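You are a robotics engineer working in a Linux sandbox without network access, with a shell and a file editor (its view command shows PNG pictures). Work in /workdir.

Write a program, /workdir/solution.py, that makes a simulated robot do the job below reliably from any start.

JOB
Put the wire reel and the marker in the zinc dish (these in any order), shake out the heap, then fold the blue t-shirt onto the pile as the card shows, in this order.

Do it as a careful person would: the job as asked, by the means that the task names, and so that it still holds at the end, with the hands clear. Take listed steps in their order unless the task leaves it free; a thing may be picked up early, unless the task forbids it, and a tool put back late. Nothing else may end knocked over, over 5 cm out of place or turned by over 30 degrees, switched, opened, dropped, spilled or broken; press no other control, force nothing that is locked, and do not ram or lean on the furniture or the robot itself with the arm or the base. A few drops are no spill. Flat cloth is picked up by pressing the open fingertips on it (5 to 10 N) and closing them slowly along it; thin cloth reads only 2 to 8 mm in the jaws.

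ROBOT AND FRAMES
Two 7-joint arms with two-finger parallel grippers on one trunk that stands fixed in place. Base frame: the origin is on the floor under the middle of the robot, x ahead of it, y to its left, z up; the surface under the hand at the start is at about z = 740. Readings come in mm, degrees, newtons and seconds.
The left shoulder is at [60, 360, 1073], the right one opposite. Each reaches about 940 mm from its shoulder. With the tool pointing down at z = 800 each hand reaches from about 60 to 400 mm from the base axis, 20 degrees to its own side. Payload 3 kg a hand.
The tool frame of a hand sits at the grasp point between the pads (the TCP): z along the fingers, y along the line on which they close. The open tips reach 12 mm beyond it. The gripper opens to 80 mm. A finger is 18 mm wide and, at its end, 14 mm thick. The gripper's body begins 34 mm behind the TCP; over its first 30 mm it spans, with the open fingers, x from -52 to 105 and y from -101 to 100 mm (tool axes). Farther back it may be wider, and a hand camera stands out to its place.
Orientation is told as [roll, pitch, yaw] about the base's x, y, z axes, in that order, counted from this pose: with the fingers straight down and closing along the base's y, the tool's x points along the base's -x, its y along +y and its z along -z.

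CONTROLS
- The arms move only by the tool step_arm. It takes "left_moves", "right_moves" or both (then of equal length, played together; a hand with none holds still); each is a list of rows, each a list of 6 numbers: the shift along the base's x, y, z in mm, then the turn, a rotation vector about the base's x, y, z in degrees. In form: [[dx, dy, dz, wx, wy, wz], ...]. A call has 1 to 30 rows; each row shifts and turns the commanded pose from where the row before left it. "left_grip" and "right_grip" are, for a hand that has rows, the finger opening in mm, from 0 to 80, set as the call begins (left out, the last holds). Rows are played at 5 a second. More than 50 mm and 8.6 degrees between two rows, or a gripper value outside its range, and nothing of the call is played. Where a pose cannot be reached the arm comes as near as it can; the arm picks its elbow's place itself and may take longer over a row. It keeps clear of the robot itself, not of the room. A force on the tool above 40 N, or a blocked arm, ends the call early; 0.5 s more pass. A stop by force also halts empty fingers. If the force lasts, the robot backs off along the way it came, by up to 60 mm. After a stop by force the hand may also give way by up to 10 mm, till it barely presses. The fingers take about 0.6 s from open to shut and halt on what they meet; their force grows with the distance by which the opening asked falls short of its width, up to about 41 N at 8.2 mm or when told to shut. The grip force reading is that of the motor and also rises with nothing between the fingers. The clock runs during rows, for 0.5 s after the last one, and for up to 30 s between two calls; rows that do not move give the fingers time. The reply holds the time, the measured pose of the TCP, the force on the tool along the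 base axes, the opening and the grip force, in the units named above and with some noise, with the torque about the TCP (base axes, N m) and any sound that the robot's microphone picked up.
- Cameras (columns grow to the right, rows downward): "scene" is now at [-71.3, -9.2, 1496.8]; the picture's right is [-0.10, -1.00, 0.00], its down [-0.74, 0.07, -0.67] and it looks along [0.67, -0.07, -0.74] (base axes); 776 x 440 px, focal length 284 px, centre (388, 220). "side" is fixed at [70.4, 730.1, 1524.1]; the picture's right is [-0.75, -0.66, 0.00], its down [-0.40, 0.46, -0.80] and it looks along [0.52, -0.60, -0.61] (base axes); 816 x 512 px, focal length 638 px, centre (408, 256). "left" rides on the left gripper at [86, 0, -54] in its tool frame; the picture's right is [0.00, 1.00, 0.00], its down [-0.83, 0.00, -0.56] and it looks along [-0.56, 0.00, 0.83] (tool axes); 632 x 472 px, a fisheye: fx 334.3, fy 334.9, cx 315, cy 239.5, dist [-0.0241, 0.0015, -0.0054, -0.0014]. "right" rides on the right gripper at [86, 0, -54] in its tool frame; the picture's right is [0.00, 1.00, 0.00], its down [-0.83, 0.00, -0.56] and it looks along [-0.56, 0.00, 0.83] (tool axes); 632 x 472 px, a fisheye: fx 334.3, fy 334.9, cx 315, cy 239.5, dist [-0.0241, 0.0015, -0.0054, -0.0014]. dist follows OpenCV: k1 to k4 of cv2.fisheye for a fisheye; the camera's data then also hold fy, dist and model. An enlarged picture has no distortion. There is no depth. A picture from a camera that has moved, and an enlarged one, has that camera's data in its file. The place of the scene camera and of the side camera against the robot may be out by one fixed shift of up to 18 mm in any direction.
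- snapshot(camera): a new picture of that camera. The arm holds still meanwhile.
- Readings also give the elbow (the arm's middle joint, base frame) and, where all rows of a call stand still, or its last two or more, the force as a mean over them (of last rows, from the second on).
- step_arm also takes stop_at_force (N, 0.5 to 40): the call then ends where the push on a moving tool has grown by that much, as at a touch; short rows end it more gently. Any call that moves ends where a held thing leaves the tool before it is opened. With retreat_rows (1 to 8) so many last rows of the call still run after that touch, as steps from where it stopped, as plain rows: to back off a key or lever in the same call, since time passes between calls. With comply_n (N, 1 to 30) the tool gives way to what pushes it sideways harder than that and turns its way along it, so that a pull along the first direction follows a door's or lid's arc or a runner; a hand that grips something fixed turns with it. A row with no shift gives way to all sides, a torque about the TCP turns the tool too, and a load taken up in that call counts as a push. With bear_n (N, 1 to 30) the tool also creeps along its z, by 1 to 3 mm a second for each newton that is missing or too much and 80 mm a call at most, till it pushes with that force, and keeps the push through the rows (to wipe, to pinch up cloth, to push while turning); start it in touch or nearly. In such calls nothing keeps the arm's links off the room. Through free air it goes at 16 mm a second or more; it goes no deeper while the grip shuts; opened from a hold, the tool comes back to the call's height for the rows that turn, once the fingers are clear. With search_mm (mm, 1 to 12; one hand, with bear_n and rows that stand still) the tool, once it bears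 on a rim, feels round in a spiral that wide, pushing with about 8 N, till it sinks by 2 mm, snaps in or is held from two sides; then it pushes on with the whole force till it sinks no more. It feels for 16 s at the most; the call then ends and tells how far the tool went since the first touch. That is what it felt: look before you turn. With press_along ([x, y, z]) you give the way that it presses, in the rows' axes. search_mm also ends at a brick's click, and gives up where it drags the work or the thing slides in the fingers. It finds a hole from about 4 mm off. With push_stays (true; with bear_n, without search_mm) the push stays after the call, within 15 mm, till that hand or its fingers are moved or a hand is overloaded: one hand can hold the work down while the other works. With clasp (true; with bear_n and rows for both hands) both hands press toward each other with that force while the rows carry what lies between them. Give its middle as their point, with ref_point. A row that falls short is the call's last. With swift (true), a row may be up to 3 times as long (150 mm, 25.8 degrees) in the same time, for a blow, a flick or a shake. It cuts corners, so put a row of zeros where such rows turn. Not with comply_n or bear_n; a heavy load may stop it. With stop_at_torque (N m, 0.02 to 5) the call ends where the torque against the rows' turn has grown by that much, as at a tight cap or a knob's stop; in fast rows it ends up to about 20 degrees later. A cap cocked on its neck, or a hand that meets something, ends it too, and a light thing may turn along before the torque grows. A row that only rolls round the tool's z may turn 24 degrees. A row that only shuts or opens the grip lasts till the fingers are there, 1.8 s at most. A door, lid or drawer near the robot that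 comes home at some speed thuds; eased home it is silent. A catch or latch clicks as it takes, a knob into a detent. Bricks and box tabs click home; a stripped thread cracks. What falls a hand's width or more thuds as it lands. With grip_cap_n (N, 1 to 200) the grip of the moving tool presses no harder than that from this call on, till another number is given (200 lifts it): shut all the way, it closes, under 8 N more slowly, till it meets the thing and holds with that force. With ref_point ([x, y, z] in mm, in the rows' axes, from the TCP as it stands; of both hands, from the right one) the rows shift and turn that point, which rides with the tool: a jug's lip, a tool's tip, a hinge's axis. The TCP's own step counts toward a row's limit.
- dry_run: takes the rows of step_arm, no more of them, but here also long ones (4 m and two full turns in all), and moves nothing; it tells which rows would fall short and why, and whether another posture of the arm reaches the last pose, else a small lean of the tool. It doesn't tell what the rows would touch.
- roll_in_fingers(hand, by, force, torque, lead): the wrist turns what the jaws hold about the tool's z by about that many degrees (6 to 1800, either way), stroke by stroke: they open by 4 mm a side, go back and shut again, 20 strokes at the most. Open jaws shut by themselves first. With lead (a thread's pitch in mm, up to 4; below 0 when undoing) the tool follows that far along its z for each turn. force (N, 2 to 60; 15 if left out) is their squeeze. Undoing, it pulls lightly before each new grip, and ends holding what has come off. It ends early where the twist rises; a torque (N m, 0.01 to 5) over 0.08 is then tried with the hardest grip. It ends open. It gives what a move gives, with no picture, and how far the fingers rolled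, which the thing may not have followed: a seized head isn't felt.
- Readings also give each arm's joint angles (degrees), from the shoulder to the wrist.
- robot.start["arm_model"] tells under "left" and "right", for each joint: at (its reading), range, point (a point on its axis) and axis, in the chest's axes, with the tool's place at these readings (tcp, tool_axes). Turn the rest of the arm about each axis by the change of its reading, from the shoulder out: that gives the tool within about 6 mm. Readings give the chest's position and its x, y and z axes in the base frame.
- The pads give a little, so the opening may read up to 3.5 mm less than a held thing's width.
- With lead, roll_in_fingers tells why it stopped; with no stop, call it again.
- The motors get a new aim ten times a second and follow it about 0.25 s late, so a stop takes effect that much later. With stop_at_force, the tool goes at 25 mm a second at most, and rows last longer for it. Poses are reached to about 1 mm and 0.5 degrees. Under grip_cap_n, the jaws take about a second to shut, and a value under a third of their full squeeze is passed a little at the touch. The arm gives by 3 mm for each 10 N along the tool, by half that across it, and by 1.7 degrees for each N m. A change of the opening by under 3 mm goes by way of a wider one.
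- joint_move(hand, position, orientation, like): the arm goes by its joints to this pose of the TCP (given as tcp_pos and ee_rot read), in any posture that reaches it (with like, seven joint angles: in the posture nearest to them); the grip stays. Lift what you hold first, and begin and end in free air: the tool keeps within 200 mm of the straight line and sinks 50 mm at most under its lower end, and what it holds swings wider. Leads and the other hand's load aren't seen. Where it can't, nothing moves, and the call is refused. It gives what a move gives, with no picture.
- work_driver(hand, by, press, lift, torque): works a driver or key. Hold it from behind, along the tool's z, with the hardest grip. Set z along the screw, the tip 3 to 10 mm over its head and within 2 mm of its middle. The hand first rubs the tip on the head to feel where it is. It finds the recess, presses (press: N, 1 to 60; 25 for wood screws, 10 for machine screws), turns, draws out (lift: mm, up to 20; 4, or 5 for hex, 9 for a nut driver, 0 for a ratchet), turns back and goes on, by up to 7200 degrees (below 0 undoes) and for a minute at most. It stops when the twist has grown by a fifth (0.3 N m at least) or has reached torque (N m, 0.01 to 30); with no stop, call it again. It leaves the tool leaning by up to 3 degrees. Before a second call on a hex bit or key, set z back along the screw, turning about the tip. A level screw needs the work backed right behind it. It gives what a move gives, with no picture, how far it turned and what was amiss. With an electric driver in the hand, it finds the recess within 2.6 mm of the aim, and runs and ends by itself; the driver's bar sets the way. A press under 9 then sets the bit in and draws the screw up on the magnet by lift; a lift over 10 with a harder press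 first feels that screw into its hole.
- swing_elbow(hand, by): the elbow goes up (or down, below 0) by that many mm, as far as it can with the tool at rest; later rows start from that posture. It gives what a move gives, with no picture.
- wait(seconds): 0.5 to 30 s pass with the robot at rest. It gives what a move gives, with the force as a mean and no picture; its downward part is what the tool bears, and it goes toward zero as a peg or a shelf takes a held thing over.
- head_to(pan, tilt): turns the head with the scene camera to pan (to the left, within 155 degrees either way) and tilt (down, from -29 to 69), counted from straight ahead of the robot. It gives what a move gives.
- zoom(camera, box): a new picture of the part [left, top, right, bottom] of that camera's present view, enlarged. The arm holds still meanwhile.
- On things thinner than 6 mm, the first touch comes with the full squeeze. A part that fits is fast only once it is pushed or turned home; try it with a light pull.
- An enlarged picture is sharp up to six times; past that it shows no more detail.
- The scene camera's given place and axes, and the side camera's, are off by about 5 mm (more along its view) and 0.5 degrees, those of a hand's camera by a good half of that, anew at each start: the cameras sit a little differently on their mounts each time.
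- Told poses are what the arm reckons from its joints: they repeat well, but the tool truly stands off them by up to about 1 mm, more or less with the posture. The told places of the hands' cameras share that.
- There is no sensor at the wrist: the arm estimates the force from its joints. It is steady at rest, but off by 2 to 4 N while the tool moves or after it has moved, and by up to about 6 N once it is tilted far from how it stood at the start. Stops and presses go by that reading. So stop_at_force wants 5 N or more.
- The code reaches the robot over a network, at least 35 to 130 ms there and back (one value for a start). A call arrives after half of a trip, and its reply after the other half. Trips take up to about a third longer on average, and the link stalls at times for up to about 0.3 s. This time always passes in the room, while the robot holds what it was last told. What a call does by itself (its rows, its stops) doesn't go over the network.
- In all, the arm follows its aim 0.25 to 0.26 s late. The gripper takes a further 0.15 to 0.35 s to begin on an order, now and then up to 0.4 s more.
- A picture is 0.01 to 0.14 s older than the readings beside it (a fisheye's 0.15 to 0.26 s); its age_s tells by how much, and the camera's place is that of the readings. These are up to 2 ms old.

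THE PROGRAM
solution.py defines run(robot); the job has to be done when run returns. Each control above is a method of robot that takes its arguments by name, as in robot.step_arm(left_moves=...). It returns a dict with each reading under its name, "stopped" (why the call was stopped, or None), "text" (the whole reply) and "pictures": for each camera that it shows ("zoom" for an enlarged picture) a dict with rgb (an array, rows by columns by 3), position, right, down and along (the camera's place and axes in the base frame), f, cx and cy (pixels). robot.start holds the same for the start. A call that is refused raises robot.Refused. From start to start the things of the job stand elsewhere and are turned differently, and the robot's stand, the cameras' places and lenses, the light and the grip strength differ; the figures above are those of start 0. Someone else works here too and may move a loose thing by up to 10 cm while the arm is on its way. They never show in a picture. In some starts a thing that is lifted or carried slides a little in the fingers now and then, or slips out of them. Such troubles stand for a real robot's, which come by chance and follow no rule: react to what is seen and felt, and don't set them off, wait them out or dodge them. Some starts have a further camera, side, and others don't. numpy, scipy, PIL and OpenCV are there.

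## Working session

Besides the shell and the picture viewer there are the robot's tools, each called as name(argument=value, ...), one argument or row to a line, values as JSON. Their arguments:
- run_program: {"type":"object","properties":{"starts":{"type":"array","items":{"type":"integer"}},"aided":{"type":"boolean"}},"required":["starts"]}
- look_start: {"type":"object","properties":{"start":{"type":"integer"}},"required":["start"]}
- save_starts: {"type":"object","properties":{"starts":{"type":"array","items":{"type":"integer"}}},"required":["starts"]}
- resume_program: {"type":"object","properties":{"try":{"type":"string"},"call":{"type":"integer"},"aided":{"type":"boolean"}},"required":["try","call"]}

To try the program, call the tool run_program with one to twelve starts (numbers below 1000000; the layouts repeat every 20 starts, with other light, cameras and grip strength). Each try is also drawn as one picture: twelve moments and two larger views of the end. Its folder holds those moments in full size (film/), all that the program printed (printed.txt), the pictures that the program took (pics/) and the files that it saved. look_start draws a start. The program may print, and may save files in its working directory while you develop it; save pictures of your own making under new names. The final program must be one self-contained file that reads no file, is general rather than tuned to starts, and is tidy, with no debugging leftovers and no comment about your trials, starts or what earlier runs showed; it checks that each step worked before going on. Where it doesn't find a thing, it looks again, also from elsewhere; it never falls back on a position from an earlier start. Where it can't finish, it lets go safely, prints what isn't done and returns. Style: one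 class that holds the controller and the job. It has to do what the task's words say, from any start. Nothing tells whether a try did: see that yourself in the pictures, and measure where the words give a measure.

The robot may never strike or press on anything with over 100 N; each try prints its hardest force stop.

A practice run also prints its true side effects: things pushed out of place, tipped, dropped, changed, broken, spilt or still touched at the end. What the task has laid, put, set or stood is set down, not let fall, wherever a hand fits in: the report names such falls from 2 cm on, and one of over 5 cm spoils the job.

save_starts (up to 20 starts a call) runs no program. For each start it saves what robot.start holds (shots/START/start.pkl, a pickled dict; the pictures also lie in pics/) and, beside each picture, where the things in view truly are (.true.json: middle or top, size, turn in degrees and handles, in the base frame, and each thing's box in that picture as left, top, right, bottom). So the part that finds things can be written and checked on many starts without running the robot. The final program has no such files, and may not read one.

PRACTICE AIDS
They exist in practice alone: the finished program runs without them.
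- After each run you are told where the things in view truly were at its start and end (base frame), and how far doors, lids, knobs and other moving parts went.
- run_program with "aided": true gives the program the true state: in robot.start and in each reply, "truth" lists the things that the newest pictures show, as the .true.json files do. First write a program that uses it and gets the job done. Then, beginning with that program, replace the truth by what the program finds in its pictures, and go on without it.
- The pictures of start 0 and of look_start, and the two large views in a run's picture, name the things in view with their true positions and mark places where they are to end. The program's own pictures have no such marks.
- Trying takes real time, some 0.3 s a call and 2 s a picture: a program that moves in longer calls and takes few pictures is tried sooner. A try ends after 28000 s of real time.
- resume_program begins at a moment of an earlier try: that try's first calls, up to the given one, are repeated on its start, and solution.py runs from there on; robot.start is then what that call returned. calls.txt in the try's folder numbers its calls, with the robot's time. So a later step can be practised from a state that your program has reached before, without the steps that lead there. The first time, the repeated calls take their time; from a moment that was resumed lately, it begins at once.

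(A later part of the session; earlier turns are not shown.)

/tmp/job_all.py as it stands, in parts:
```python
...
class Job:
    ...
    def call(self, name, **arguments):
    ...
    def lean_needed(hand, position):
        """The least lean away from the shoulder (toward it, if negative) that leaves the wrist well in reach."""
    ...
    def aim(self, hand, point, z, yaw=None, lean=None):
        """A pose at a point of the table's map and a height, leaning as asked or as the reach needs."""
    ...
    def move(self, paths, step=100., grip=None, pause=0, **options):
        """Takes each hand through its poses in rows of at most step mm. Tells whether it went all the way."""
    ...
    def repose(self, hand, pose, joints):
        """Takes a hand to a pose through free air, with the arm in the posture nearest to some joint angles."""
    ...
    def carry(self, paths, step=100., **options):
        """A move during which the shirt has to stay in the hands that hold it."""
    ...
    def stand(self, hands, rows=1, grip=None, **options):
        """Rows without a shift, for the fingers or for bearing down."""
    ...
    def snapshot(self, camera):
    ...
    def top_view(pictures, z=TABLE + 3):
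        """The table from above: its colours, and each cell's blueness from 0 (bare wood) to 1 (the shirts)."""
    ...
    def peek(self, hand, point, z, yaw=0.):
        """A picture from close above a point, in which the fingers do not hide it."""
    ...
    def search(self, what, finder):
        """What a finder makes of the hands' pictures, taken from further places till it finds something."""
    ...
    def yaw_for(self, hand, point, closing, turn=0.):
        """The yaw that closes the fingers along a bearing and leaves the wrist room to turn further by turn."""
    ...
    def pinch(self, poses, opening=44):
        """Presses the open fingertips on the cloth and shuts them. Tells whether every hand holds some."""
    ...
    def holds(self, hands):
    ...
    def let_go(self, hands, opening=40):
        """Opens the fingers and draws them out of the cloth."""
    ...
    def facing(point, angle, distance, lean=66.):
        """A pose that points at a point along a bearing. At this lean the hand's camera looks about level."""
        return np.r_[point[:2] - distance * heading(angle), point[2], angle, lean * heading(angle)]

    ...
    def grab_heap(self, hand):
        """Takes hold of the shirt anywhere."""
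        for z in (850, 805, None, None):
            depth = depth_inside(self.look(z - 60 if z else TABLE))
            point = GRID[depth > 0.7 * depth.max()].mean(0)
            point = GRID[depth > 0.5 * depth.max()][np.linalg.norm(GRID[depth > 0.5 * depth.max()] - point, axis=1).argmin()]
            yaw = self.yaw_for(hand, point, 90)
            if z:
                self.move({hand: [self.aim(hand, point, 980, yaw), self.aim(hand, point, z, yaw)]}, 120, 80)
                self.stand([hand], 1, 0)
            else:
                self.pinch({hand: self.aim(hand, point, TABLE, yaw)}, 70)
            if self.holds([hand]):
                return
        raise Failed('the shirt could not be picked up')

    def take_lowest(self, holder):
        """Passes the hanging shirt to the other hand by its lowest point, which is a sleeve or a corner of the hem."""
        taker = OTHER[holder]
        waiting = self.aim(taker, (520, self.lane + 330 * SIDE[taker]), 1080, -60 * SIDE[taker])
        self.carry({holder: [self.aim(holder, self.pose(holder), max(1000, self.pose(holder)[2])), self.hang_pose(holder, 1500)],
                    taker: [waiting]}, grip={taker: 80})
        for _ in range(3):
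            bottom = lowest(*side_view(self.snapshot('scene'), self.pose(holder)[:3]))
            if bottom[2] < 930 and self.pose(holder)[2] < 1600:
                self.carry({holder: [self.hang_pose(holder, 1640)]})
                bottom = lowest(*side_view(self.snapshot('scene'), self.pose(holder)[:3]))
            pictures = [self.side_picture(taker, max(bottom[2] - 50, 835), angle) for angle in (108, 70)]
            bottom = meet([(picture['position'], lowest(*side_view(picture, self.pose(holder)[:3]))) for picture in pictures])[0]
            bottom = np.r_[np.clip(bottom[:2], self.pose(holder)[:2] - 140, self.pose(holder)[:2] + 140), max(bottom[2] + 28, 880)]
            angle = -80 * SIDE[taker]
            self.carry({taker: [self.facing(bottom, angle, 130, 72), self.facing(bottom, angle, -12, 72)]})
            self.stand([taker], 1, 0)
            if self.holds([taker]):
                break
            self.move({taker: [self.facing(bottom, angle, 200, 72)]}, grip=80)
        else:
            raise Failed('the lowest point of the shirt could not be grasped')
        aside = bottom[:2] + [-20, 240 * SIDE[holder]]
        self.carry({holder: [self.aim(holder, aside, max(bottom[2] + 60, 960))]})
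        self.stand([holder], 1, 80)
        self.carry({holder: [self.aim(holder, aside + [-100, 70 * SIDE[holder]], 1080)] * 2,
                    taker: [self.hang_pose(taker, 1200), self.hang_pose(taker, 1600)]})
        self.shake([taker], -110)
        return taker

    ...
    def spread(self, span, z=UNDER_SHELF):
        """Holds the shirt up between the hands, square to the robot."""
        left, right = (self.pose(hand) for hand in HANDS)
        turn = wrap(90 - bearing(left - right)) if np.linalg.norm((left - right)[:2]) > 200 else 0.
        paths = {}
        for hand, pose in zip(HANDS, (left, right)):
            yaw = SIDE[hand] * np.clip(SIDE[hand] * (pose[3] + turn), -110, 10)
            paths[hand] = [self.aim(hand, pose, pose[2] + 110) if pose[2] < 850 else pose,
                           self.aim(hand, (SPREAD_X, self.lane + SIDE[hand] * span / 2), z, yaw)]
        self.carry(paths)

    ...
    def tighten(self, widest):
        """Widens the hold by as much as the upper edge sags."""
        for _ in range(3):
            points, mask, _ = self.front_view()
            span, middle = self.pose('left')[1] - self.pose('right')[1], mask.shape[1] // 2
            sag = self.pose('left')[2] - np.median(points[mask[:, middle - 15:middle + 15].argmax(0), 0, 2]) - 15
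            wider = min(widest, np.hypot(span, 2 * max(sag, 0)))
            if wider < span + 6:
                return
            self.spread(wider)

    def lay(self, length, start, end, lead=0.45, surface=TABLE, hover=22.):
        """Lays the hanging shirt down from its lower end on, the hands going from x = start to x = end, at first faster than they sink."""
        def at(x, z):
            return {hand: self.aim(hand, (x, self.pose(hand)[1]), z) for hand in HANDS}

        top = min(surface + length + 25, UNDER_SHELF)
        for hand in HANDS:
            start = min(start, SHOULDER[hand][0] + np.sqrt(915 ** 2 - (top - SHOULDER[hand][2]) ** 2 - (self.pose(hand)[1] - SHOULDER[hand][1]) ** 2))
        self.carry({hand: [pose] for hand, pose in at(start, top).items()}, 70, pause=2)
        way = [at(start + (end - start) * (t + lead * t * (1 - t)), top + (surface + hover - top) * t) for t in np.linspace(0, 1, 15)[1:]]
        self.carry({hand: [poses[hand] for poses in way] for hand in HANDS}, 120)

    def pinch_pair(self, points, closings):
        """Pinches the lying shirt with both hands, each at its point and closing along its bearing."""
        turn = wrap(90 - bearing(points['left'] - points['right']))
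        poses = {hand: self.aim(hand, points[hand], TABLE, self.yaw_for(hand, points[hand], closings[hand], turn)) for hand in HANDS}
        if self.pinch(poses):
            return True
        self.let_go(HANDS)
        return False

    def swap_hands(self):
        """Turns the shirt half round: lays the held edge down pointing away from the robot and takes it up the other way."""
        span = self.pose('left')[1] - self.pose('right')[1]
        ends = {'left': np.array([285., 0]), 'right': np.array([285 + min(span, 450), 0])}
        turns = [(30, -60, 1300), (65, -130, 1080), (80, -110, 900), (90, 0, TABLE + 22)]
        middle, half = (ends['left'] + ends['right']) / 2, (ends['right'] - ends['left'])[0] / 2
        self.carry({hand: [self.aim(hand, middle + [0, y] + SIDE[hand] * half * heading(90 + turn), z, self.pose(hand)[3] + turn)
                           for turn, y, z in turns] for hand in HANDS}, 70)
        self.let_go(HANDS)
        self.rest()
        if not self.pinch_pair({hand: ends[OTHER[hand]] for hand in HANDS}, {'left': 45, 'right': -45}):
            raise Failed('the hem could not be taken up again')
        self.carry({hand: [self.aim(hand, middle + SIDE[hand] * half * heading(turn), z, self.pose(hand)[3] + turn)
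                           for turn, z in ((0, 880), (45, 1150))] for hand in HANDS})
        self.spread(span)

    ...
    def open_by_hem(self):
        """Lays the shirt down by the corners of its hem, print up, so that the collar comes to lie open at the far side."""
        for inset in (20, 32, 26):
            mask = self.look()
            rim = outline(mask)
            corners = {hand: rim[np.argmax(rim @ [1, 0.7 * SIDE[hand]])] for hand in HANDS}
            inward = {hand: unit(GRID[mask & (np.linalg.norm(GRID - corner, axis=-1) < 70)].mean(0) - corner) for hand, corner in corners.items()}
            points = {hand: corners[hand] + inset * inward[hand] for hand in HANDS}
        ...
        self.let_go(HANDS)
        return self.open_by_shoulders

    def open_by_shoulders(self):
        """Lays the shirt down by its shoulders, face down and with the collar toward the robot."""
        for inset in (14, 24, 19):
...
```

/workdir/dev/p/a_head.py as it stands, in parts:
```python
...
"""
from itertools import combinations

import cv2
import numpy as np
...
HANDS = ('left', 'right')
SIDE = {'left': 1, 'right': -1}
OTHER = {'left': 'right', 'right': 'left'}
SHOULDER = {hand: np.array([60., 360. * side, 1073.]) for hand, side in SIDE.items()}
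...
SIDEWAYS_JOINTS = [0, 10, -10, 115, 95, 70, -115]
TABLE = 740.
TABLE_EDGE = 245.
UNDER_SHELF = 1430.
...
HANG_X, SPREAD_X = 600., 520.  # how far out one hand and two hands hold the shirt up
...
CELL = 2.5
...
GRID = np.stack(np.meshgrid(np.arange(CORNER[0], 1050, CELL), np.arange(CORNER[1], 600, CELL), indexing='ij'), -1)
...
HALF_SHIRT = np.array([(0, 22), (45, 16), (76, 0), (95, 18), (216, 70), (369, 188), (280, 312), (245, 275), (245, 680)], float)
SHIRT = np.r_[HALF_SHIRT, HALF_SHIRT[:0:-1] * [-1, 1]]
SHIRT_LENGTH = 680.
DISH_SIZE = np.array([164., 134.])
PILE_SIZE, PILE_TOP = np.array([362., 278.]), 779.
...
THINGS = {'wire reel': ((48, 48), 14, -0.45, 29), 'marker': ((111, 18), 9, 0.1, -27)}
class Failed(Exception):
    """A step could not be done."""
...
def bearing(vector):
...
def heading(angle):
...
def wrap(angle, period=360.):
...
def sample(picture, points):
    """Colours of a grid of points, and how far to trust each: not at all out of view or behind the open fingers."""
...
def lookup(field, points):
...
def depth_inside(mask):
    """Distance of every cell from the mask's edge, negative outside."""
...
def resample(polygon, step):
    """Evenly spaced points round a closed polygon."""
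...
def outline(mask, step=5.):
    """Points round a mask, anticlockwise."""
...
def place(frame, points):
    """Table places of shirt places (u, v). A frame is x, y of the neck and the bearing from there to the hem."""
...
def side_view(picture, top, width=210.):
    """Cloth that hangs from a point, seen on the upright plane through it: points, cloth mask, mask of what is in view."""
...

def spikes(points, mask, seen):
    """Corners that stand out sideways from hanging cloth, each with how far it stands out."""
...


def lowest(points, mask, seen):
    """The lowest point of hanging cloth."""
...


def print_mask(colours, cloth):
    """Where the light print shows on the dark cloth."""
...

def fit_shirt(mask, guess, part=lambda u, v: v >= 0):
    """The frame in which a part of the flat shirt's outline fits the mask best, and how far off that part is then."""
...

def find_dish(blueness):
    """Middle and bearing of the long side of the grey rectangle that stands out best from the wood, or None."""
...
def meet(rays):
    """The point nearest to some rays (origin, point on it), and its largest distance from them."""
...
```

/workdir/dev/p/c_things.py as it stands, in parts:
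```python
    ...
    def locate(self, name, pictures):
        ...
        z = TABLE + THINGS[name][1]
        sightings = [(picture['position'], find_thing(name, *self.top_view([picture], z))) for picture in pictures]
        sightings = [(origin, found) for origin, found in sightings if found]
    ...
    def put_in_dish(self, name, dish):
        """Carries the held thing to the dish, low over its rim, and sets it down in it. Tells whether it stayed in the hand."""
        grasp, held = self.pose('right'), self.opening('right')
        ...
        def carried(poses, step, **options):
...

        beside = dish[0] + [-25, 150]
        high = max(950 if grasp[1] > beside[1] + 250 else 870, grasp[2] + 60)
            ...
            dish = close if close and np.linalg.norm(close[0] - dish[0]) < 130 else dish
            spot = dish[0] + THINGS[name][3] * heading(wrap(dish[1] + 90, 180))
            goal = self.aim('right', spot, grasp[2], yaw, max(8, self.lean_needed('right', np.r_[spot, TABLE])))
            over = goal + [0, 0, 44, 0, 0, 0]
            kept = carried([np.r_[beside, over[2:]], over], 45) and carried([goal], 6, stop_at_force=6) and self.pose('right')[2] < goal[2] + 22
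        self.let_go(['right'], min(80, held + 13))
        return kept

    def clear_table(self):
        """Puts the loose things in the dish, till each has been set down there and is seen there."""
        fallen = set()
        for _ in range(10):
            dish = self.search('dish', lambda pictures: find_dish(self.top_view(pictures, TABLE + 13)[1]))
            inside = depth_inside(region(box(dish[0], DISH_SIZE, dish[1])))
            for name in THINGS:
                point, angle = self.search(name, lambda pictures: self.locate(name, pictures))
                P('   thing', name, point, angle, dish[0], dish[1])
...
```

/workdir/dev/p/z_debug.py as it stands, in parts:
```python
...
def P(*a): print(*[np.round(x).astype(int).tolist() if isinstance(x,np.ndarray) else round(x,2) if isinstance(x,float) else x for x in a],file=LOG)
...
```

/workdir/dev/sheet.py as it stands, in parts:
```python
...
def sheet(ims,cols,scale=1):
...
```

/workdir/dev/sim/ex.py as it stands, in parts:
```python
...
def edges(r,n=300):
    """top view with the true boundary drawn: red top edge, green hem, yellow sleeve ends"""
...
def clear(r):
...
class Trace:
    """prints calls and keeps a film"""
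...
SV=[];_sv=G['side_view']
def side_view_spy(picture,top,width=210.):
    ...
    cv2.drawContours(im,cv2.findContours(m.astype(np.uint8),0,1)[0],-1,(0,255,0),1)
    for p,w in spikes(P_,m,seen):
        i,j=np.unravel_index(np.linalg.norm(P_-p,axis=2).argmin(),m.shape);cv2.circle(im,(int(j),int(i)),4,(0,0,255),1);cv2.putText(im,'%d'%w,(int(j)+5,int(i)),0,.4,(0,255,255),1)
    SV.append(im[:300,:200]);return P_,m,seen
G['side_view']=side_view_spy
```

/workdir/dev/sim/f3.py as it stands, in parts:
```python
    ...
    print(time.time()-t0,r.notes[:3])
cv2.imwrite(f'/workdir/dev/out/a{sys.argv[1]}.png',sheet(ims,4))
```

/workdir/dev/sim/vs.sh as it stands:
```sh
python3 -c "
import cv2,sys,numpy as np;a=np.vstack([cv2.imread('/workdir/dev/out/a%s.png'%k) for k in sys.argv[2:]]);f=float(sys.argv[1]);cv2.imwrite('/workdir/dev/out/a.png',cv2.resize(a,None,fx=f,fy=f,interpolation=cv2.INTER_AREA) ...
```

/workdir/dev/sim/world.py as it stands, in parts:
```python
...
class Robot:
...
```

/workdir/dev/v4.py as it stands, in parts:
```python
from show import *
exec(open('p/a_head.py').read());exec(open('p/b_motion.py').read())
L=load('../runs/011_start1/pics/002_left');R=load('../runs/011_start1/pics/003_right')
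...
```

```bash
cd /workdir/dev; python3 - <<'E'
s=open('p/c_things.py').read()
a=s.index("        beside = dish[0]");b=s.index('    def clear_table')
s=s[:a]+'''        spot = dish[0] + THINGS[name][3] * heading(wrap(dish[1] + 90, 180))
        goal = self.aim('right', spot, grasp[2], yaw, max(8, self.lean_needed('right', np.r_[spot, TABLE])))
        over = goal + [0, 0, 44, 0, 0, 0]
        beside = over + [-30, 170, 0, 0, 0, 0]
        high = max(950 if grasp[1] > beside[1] + 250 else 850, grasp[2] + 60)
        placed = carried([self.aim('right', grasp, high), self.aim('right', beside, high, yaw), beside], 80) and carried([over], 45)
        placed = placed and carried([goal], 6, stop_at_force=6)
        if placed and self.pose('right')[2] > goal[2] + 20:
            placed = False
            if carried([over, beside], 45):
                carried([beside - [0, 0, 48, 0, 0, 0]], 6, stop_at_force=6)
        self.let_go(['right'], min(80, held + 13))
        return placed

'''+s[b:]
s=s.replace("Tells whether it stayed in the hand.","Tells whether that went well.")
s=s.replace('''        fallen = set()
        for _ in range(10):
            dish = self.search('dish', lambda pictures: find_dish(self.top_view(pictures, TABLE + 13)[1]))
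''','''        def dish_in(pictures):
            return find_dish(self.top_view(pictures, TABLE + 13)[1])

        dish, unsettled = None, set()
        for _ in range(10):
            rough = self.search('dish', dish_in)
            if dish is None or np.linalg.norm(rough[0] - dish[0]) > 28:
                dish = dish_in([self.peek('right', rough[0], 1060)]) or rough
''').replace("fallen","unsettled")
open('p/c_things.py','w').write(s)

s=open('p/a_head.py').read()
a=s.index('def spikes(');b=s.index('def lowest(');s=s[:a]+s[b:]
s=s.replace("from itertools import combinations\n\n","")
a=s.index('def fit_shirt(');b=s.index('def find_dish(')
s=s[:a]+'''def fit_shirt(mask, part):
    """The frame in which a part of the flat shirt's outline fits the mask best, and how far off it is on average."""
    depth, edge, rim = depth_inside(mask), outline(mask, 15.), resample(SHIRT, 8.)
    rim = rim[PARTS[part](np.abs(rim[:, 0]), rim[:, 1])]

    def misses(frame):
        points = place(frame, rim)
        return np.where(points[:, 0] > TABLE_EDGE + 8, lookup(depth, points), 8.)

    # First guesses put the middle of the neck or of the hem at each point of the edge in turn.
    anchor, turn = ((0, 22), 90) if part == 'collar' else ((0, SHIRT_LENGTH), -90)
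    angles = [bearing(chord) + turn for chord in np.roll(edge, -9, 0) - np.roll(edge, 9, 0)]
    guesses = [np.r_[point - place(np.array([0, 0, angle]), anchor), angle] for point, angle in zip(edge, angles)]
    guesses.sort(key=lambda frame: np.minimum(np.abs(misses(frame)), 30).mean())
    best = min((optimize.least_squares(misses, guess, loss='cauchy', f_scale=5., x_scale=[1, 1, 0.2], max_nfev=30)
                for guess in guesses[:12]), key=lambda result: result.cost)
    return best.x, np.minimum(np.abs(best.fun), 30).mean()


'''+s[b:]
s=s.replace('''DISH_SIZE =''','''PARTS = {'collar': lambda u, v: v < 66, 'hem': lambda u, v: v > 500, 'body': lambda u, v: (v < 66) | (v > 340)}
FOLDED_WIDTH, FOLDED_LENGTH = 280., 365.
DISH_SIZE =''')
open('p/a_head.py','w').write(s)
E
cat > p/d_unfold.py <<'E'

    # ---- shaking out ----

    def hang_pose(self, hand, z):
        point = np.array([HANG_X, self.lane])
        return self.aim(hand, point, z, bearing(point - SHOULDER[hand][:2]))

    @staticmethod
    def facing(point, angle, distance, lean=66.):
        """A pose that points at a point along a bearing. At this lean the hand's camera looks about level."""
        return np.r_[point[:2] - distance * heading(angle), point[2], angle, lean * heading(angle)]

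    def shake(self, hands, by=90.):
        ends = {hand: self.aim(hand, self.pose(hand), self.pose(hand)[2] + by) for hand in hands}
        self.carry({hand: [ends[hand], self.pose(hand)] * 2 for hand in hands}, 140)

    def grab_heap(self, hand):
        """Takes hold of the shirt anywhere."""
        for z in (850, 805, None, None):
            depth = depth_inside(self.look(z - 60 if z else TABLE))
            point = GRID[depth > 0.7 * depth.max()].mean(0)
            point = GRID[depth > 0.5 * depth.max()][np.linalg.norm(GRID[depth > 0.5 * depth.max()] - point, axis=1).argmin()]
            yaw = self.yaw_for(hand, point, 90)
            if z:
                self.move({hand: [self.aim(hand, point, 980, yaw), self.aim(hand, point, z, yaw)]}, 120, 80)
                self.stand([hand], 1, 0)
            else:
                self.pinch({hand: self.aim(hand, point, TABLE, yaw)}, 70)
            if self.holds([hand]):
                return
        raise Failed('the shirt could not be picked up')

    def hang_up(self, holder):
        """Lets the shirt hang from one hand, with the other hand open beside it."""
        free = OTHER[holder]
        paths = {holder: [self.aim(holder, self.pose(holder), max(1000, self.pose(holder)[2])), self.hang_pose(holder, HANG_Z)],
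                 free: [self.aim(free, (500, self.lane + 340 * SIDE[free]), 1150, -60 * SIDE[free])]}
        if self.holds([free]):
            self.carry({hand: [self.aim(hand, (HANG_X - 30, self.lane + y * SIDE[hand]), z, -40 * SIDE[hand])]
                        for hand, y, z in ((holder, 50, 1330), (free, 260, 1230))}, 120)
            self.stand([free], 1, 80)
            paths[holder][0] = self.pose(holder)
        self.carry(paths, 120, grip={free: 80})
        self.shake([holder], -110)

    def take_lowest(self, holder):
        """Grasps the lowest point of the hanging shirt, a sleeve or a corner of the hem. Gives the span then held."""
        taker, top = OTHER[holder], self.pose(holder)[:3]
        for _ in range(3):
            level = np.clip(lowest(*side_view(self.snapshot('scene'), top))[2], 885, 1300)
            rays = []
            for angle in (108, 70):
                self.repose(taker, self.facing([HANG_X, self.lane, level + 5], -angle * SIDE[taker], 290), SIDEWAYS_JOINTS)
                picture = self.snapshot(taker)
                rays.append((picture['position'], lowest(*side_view(picture, top))))
            bottom = meet(rays)[0]
            P('   lowest', level, bottom, meet(rays)[1])
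            bottom = np.r_[np.clip(bottom[:2], top[:2] - 150, top[:2] + 150), max(bottom[2] + 28, 880)]
            angle = -80 * SIDE[taker]
            self.carry({taker: [self.facing(bottom, angle, 130, 72), self.facing(bottom, angle, -12, 72)]})
            self.stand([taker], 1, 0)
            if self.holds([taker]):
                return np.linalg.norm(bottom - top)
            self.move({taker: [self.facing(bottom, angle, 200, 72)]}, grip=80)
        raise Failed('the lowest point of the shirt could not be grasped')

    def spread(self, span, z=UNDER_SHELF, twist=0.):
        """Holds the shirt up between the hands, square to the robot."""
        paths = {}
        for hand in HANDS:
            pose = self.pose(hand)
            yaw = -SIDE[hand] * (90 + twist)
            paths[hand] = [self.aim(hand, pose, pose[2] + 110) if pose[2] < 850 else pose,
                           self.aim(hand, (SPREAD_X, self.lane + SIDE[hand] * span / 2), z, yaw)]
        self.carry(paths)

    def front_view(self):
        """The shirt between the hands as the head sees it: points, cloth mask and colours."""
        left, right = (self.pose(hand)[:3] for hand in HANDS)
        picture = self.snapshot('scene')
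        points, mask, _ = side_view(picture, (left + right) / 2, max((left - right)[1] / 2 + 40, 330))
        return points, mask, sample(picture, points)[0]

    def tighten(self, widest):
        """Widens the hold by as much as the upper edge sags."""
        for _ in range(2):
            points, mask, _ = self.front_view()
            span, middle = self.pose('left')[1] - self.pose('right')[1], mask.shape[1] // 2
            sag = self.pose('left')[2] - np.median(points[mask[:, middle - 15:middle + 15].argmax(0), 0, 2]) - 25
            wider = min(widest, np.hypot(span, 2 * max(sag, 0)))
            P('   sag', sag, span, wider)
            if wider < span + 8:
                return
            self.spread(wider)

    def lay(self, length, start, end, lead=0.45, surface=TABLE, hover=22., y=None):
        """Lays the hanging shirt down from its lower end on, the hands going from x = start to x = end, at first faster than they sink."""
        half = (self.pose('left')[1] - self.pose('right')[1]) / 2
        ys = {hand: (self.lane if y is None else y) + SIDE[hand] * half for hand in HANDS}
        top = min(surface + length + 25, UNDER_SHELF)
        for hand in HANDS:
            start = min(start, SHOULDER[hand][0] + np.sqrt(915 ** 2 - (top - SHOULDER[hand][2]) ** 2 - (ys[hand] - SHOULDER[hand][1]) ** 2))
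        way = [(start + (end - start) * (t + lead * t * (1 - t)), top + (surface + hover - top) * t) for t in np.linspace(0, 1, 15)]
        poses = {hand: [self.aim(hand, (x, ys[hand]), z) for x, z in way] for hand in HANDS}
        self.carry({hand: poses[hand][:1] for hand in HANDS}, 70, pause=2)
        self.carry({hand: poses[hand][1:] for hand in HANDS}, 120)

    def pinch_pair(self, points, closings, opening=44):
        """Pinches the lying shirt with both hands, each at its point and closing along its bearing."""
        turn = wrap(90 - bearing(points['left'] - points['right']))
        yaws = {hand: -90 * SIDE[hand] - turn for hand in HANDS}
        poses = {hand: self.aim(hand, points[hand], TABLE, yaws[hand] + wrap(closings[hand] + 90 - yaws[hand], 180)) for hand in HANDS}
        if self.pinch(poses, opening):
            return True
        self.let_go(HANDS)
        return False

    def pinch_mirrored(self, frame, spot, closing, opening=44):
        """Pinches a place on the shirt and its mirror image. closing is counted from the shirt's length toward its side."""
        sides = sorted((1, -1), key=lambda side: -place(frame, [side * spot[0], spot[1]])[1])
        points = {hand: place(frame, [side * spot[0], spot[1]]) for hand, side in zip(HANDS, sides)}
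        return self.pinch_pair(points, {hand: frame[2] + side * closing for hand, side in zip(HANDS, sides)}, opening)

    def swap_hands(self):
        """Turns the shirt half round: lays the held edge down pointing away from the robot and takes it up the other way."""
        span = self.pose('left')[1] - self.pose('right')[1]
        ends = {'left': np.array([300., self.lane]), 'right': np.array([300 + span, self.lane])}
        turns = [(30, -60, 1300), (65, -130, 1080), (80, -110, 900), (90, 0, TABLE + 22)]
        middle = (ends['left'] + ends['right']) / 2
        self.carry({hand: [self.aim(hand, middle + [0, y] + SIDE[hand] * span / 2 * heading(90 + turn), z, self.pose(hand)[3] + turn)
                           for turn, y, z in turns] for hand in HANDS}, 70)
        self.let_go(HANDS)
        self.look()
        if not self.pinch_pair({hand: ends[OTHER[hand]] for hand in HANDS}, {hand: 90 for hand in HANDS}):
            raise Failed('the shirt could not be taken up again')
        self.carry({hand: [self.aim(hand, middle + SIDE[hand] * span / 2 * heading(turn), z, self.pose(hand)[3] + turn)
                           for turn, z in ((0, 880), (45, 1150))] for hand in HANDS})

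    def open_in_air(self):
        """Shakes the shirt out, passing it from lowest point to lowest point till it hangs open between two far corners, and lays it down."""
        holder = next((hand for hand in HANDS if self.holds([hand])), None)
        if holder is None:
            holder = self.first
            self.grab_heap(holder)
        for _ in range(self.rounds):
            self.hang_up(holder)
            span, holder = self.take_lowest(holder), OTHER[holder]
            if span > 580:
                self.spread(span - 10)
                self.tighten(span + 30)
                self.shake(HANDS)
                area = self.front_view()[1].sum() * 9
                P('   diagonal', span, area)
                if area > 135e3:
                    break
        self.lay(480, 860, 310, hover=60)
        self.let_go(HANDS)

    def lay_by_hem(self, frame):
        """Lays the shirt down by the corners of its hem, so that the collar comes to lie open at the far side."""
        if self.pinch_mirrored(frame, (230, SHIRT_LENGTH - 15), 45):
            self.spread(455)
            self.shake(HANDS)
            self.lay(670, 900, 260, 0.6, hover=30)
            self.let_go(HANDS)

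    def lay_by_shoulders(self, frame):
        """Lays the shirt down by its shoulders, face down and with the collar toward the robot."""
        hold_u, twist = self.holdings.pop(0)
        spot = hold_u, np.interp(hold_u, *HALF_SHIRT[2:6].T) + 15
        if not self.pinch_mirrored(frame, spot, -20):
            return
        for _ in range(2):
            self.spread(2 * hold_u, twist=twist)
            self.shake(HANDS)
            _, mask, colours = self.front_view()
            P('   shoulders', hold_u, twist, mask.sum() * 9, print_mask(colours, mask).sum())
            if print_mask(colours, mask).sum() > 60 or not self.may_swap:
                break
            self.swap_hands()
        self.lay(SHIRT_LENGTH - spot[1], 940, COLLAR_X + spot[1])
        self.let_go(HANDS)

    def shake_out(self):
        """Gets the shirt to lie flat and face down, collar toward the robot. Gives its frame."""
        self.call('head_to', pan=0, tilt=25)
        for _ in range(self.turns):
            try:
                mask = self.look()
                fits = {part: fit_shirt(mask, part) for part in PARTS}
                area, printed = mask.sum() * CELL ** 2, print_mask(self.colours, mask).sum()
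                P('   fits', round(area), printed, *[x for part in PARTS for x in (part, fits[part][0], round(float(fits[part][1]), 1))])
                frame, miss = fits['body']
                if miss < 9 and abs(wrap(frame[2])) < 8 and abs(frame[0] - COLLAR_X) < 45:
                    if not self.holdings:
                        return frame
                    self.lay_by_shoulders(frame)
                elif area > 140e3 and fits['collar'][1] < 5.5 and self.holdings:
                    self.lay_by_shoulders(fits['collar'][0])
                elif area > 200e3 and fits['hem'][1] < 8 and self.holdings:
                    self.lay_by_hem(fits['hem'][0])
                elif self.airs:
                    self.airs -= 1
                    self.open_in_air()
                else:
                    break
            except Failed as trouble:
                print(trouble)
                P('FAILED', trouble)
                self.put_down()
        raise Failed('the shirt does not lie flat')

    def put_down(self):
        """Lowers what the hands still hold to the middle of the lane and lets go."""
        hands = [hand for hand in HANDS if self.holds([hand])]
        if hands:
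            self.move({hand: [self.aim(hand, (700, self.lane + 130 * SIDE[hand]), 1250), self.aim(hand, (450, self.lane + 130 * SIDE[hand]), 850)]
                       for hand in hands})
            self.let_go(hands, 80)
E
sed -i 's/^HANG_X, SPREAD_X = 600., 520.  # .*/HANG_X, HANG_Z, SPREAD_X = 600., 1640., 520.  # where one hand and two hands hold the shirt up\nCOLLAR_X = 210.  # where the neck lies while the shirt is folded/' p/a_head.py
python3 - <<'E'
s=open('/workdir/dev/sim/ex.py').read()
a=s.index('    for p,w in spikes');b=s.index('    SV.append');s=s[:a]+s[b:]
s=s.replace("SV.append(im[:300,:200])","SV.append(cv2.resize(im,None,fx=.6,fy=.6))")
open('/workdir/dev/sim/ex.py','w').write(s)
E
cat > sim/u1.py <<'E'
from ex import *
ims=[];V=int(os.environ.get('V',0))
for st in map(int,sys.argv[2:]):
    t0=time.time();r=Robot(st,c=18);j=clear(r);j.robot=T=Trace(r,V);j.first=HANDS[st%2];j.holdings=[(170,15),(200,0)];j.may_swap=True;j.rounds=4;j.turns=5;j.airs=2;row=[]
    look=j.look
    def spy(*a):
        m=look(*a)
        if not a and r.t>10: row.append(edges(r,170))
        return m
    j.look=spy
    try: print(st,j.shake_out(),round(r.t))
    except Failed as e: print(st,'FAILED',e,round(r.t))
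    ims+=(row+[row[0]*0]*6)[:6];print(round(time.time()-t0),'s')
cv2.imwrite(f'/workdir/dev/out/a{sys.argv[1]}.png',sheet(T.film[:27],9) if V else sheet(ims,6))
if SV: cv2.imwrite('/workdir/dev/out/sv.png',sheet(SV[:24],12))
E
cd sim; export OMP_NUM_THREADS=1; python3 u1.py 1 0 1 2 > /tmp/o1 2>&1 & cd /workdir/dev/sim; python3 u1.py 2 3 5 6 >/tmp/o2 2>&1; wait; cat /tmp/o1 /tmp/o2 | grep -v 'lowest\|sag' | cut -c1-150; sh vs.sh 1 1 2
```

```text
   fits 36631 0 collar [387, -111, -1] 15.8 hem [-897, -389, -443] 8.0 body [137, -644, 67] 14.1
   diagonal 671.4 127944
   diagonal 651.7 142821
   fits 143269 0 collar [416, 308, 234] 7.6 hem [-1, -260, 45] 2.5 body [-3, -258, 45] 4.5
   diagonal 675.2 105939
   diagonal 689.5 97416
   diagonal 690.9 166392
   fits 209112 0 collar [646, -214, 143] 0.8 hem [193, 291, -74] 11.1 body [79, 200, -36] 14.6
   shoulders 170 15 267939 0
   shoulders 170 15 159768 332
   fits 154350 0 collar [171, 100, -21] 6.8 hem [-40, -294, 32] 7.7 body [-42, -289, 32] 8.1
0 FAILED the shirt does not lie flat 201
40 s
   fits 30419 0 collar [413, -25, -41] 15.3 hem [514, 569, -104] 11.9 body [65, 357, -44] 19.1
   diagonal 717.9 133848
   diagonal 699.4 115686
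   fits 57669 0 collar [583, 222, -83] 10.0 hem [-779, -374, -414] 8.0 body [-869, -146, -419] 8.0
   diagonal 700.7 159597
   fits 185150 0 collar [439, -296, 124] 4.9 hem [35, -317, 51] 7.2 body [51, -331, 51] 10.0
   shoulders 170 15 265176 0
   shoulders 170 15 135180 154
   fits 118375 0 collar [548, 46, 207] 6.9 hem [37, 357, -58] 6.0 body [36, 356, -57] 7.0
1 FAILED the shirt does not lie flat 198
41 s
   fits 32250 0 collar [-310, 86, 391] 8.0 hem [306, -590, 66] 23.4 body [79, -440, 55] 15.4
   diagonal 638.3 154602
   fits 159056 0 collar [477, 281, 231] 2.0 hem [38, 329, -50] 9.7 body [69, 355, -51] 10.7
   shoulders 170 15 249309 0
   shoulders 170 15 120051 313
   fits 135281 0 collar [171, 186, -57] 6.7 hem [235, 455, -77] 6.0 body [-49, -271, 32] 11.7
   diagonal 692.7 174024
   fits 185044 0 collar [564, 179, 211] 5.1 hem [32, 307, -50] 6.9 body [52, 323, -50] 10.0
   shoulders 200 0 154224 0
   shoulders 200 0 118458 0
   fits 64025 0 collar [373, 173, 223] 5.0 hem [639, 408, -135] 6.1 body [-393, -32, 5] 9.0
2 FAILED the shirt does not lie flat 213
44 s
   fits 33362 0 collar [475, -110, 61] 16.9 hem [930, 422, -128] 24.0 body [-207, -187, 94] 8.0
   diagonal 724.0 113859
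   diagonal 718.8 126702
   diagonal 688.5 119826
   fits 130925 0 collar [453, 260, 228] 8.8 hem [969, 26, -177] 7.6 body [49, 356, -52] 9.7
   diagonal 704.8 221274
   fits 231594 649 collar [649, -247, 140] 0.8 hem [979, -129, -180] 9.5 body [-403, -152, 20] 9.4
   shoulders 170 15 288279 490
   fits 291706 0 collar [399, 240, -71] 5.2 hem [183, -5, 1] 4.7 body [183, -3, 1] 5.6
   fits 293681 0 collar [399, 238, -71] 5.2 hem [181, 9, 0] 4.6 body [180, 7, 0] 5.4
3 [ 1.80441032e+02  6.89422923e+00 -2.68195018e-03] 182
36 s
   fits 32681 0 collar [542, 61, 243] 14.3 hem [303, -759, 72] 20.9 body [67, -478, 41] 20.3
   diagonal 675.7 114354
   diagonal 704.0 144171
   fits 150050 0 collar [214, -107, -1] 6.8 hem [2, 277, -47] 3.3 body [6, 280, -48] 5.0
   diagonal 669.1 137673
   fits 143419 0 collar [244, -191, 4] 7.0 hem [-21, 266, -42] 5.1 body [-9, 280, -43] 8.1
5 FAILED the shirt does not lie flat 139
29 s
   fits 30381 0 collar [581, -143, 76] 15.6 hem [570, -801, 100] 19.5 body [87, -437, 53] 16.1
   diagonal 689.2 157572
   fits 167950 0 collar [427, 322, 242] 2.6 hem [-6, 318, -43] 9.7 body [31, 355, -44] 10.1
#41 62 spread<lay_by_shoulders l:530,166,1271 [310,148] r:520,-170,1430 [-174,71] left hand out of reach: row 13 short by 160 mm at [ 520.  170. 1430.
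the shirt slipped out or the hand met something
FAILED the shirt slipped out or the hand met something
#42 66 put_down<shake_out l:450,130,850 [310,148] r:450,-130,850 [-174,71] left hand out of reach: row 2 short by 78 mm at [ 643.  142. 1257.] q[ -76.
   fits 137925 0 collar [374, 3, -3] 7.8 hem [516, -491, -266] 10.1 body [49, -77, 3] 12.4
   diagonal 723.6 219879
   fits 219050 581 collar [619, -252, 136] 0.7 hem [975, -106, -179] 8.7 body [-350, -266, 40] 9.2
   shoulders 200 0 275373 454
   fits 285200 0 collar [216, -66, 14] 5.9 hem [189, 1, -1] 8.7 body [189, -2, -1] 9.8
6 FAILED the shirt does not lie flat 154
29 s
```

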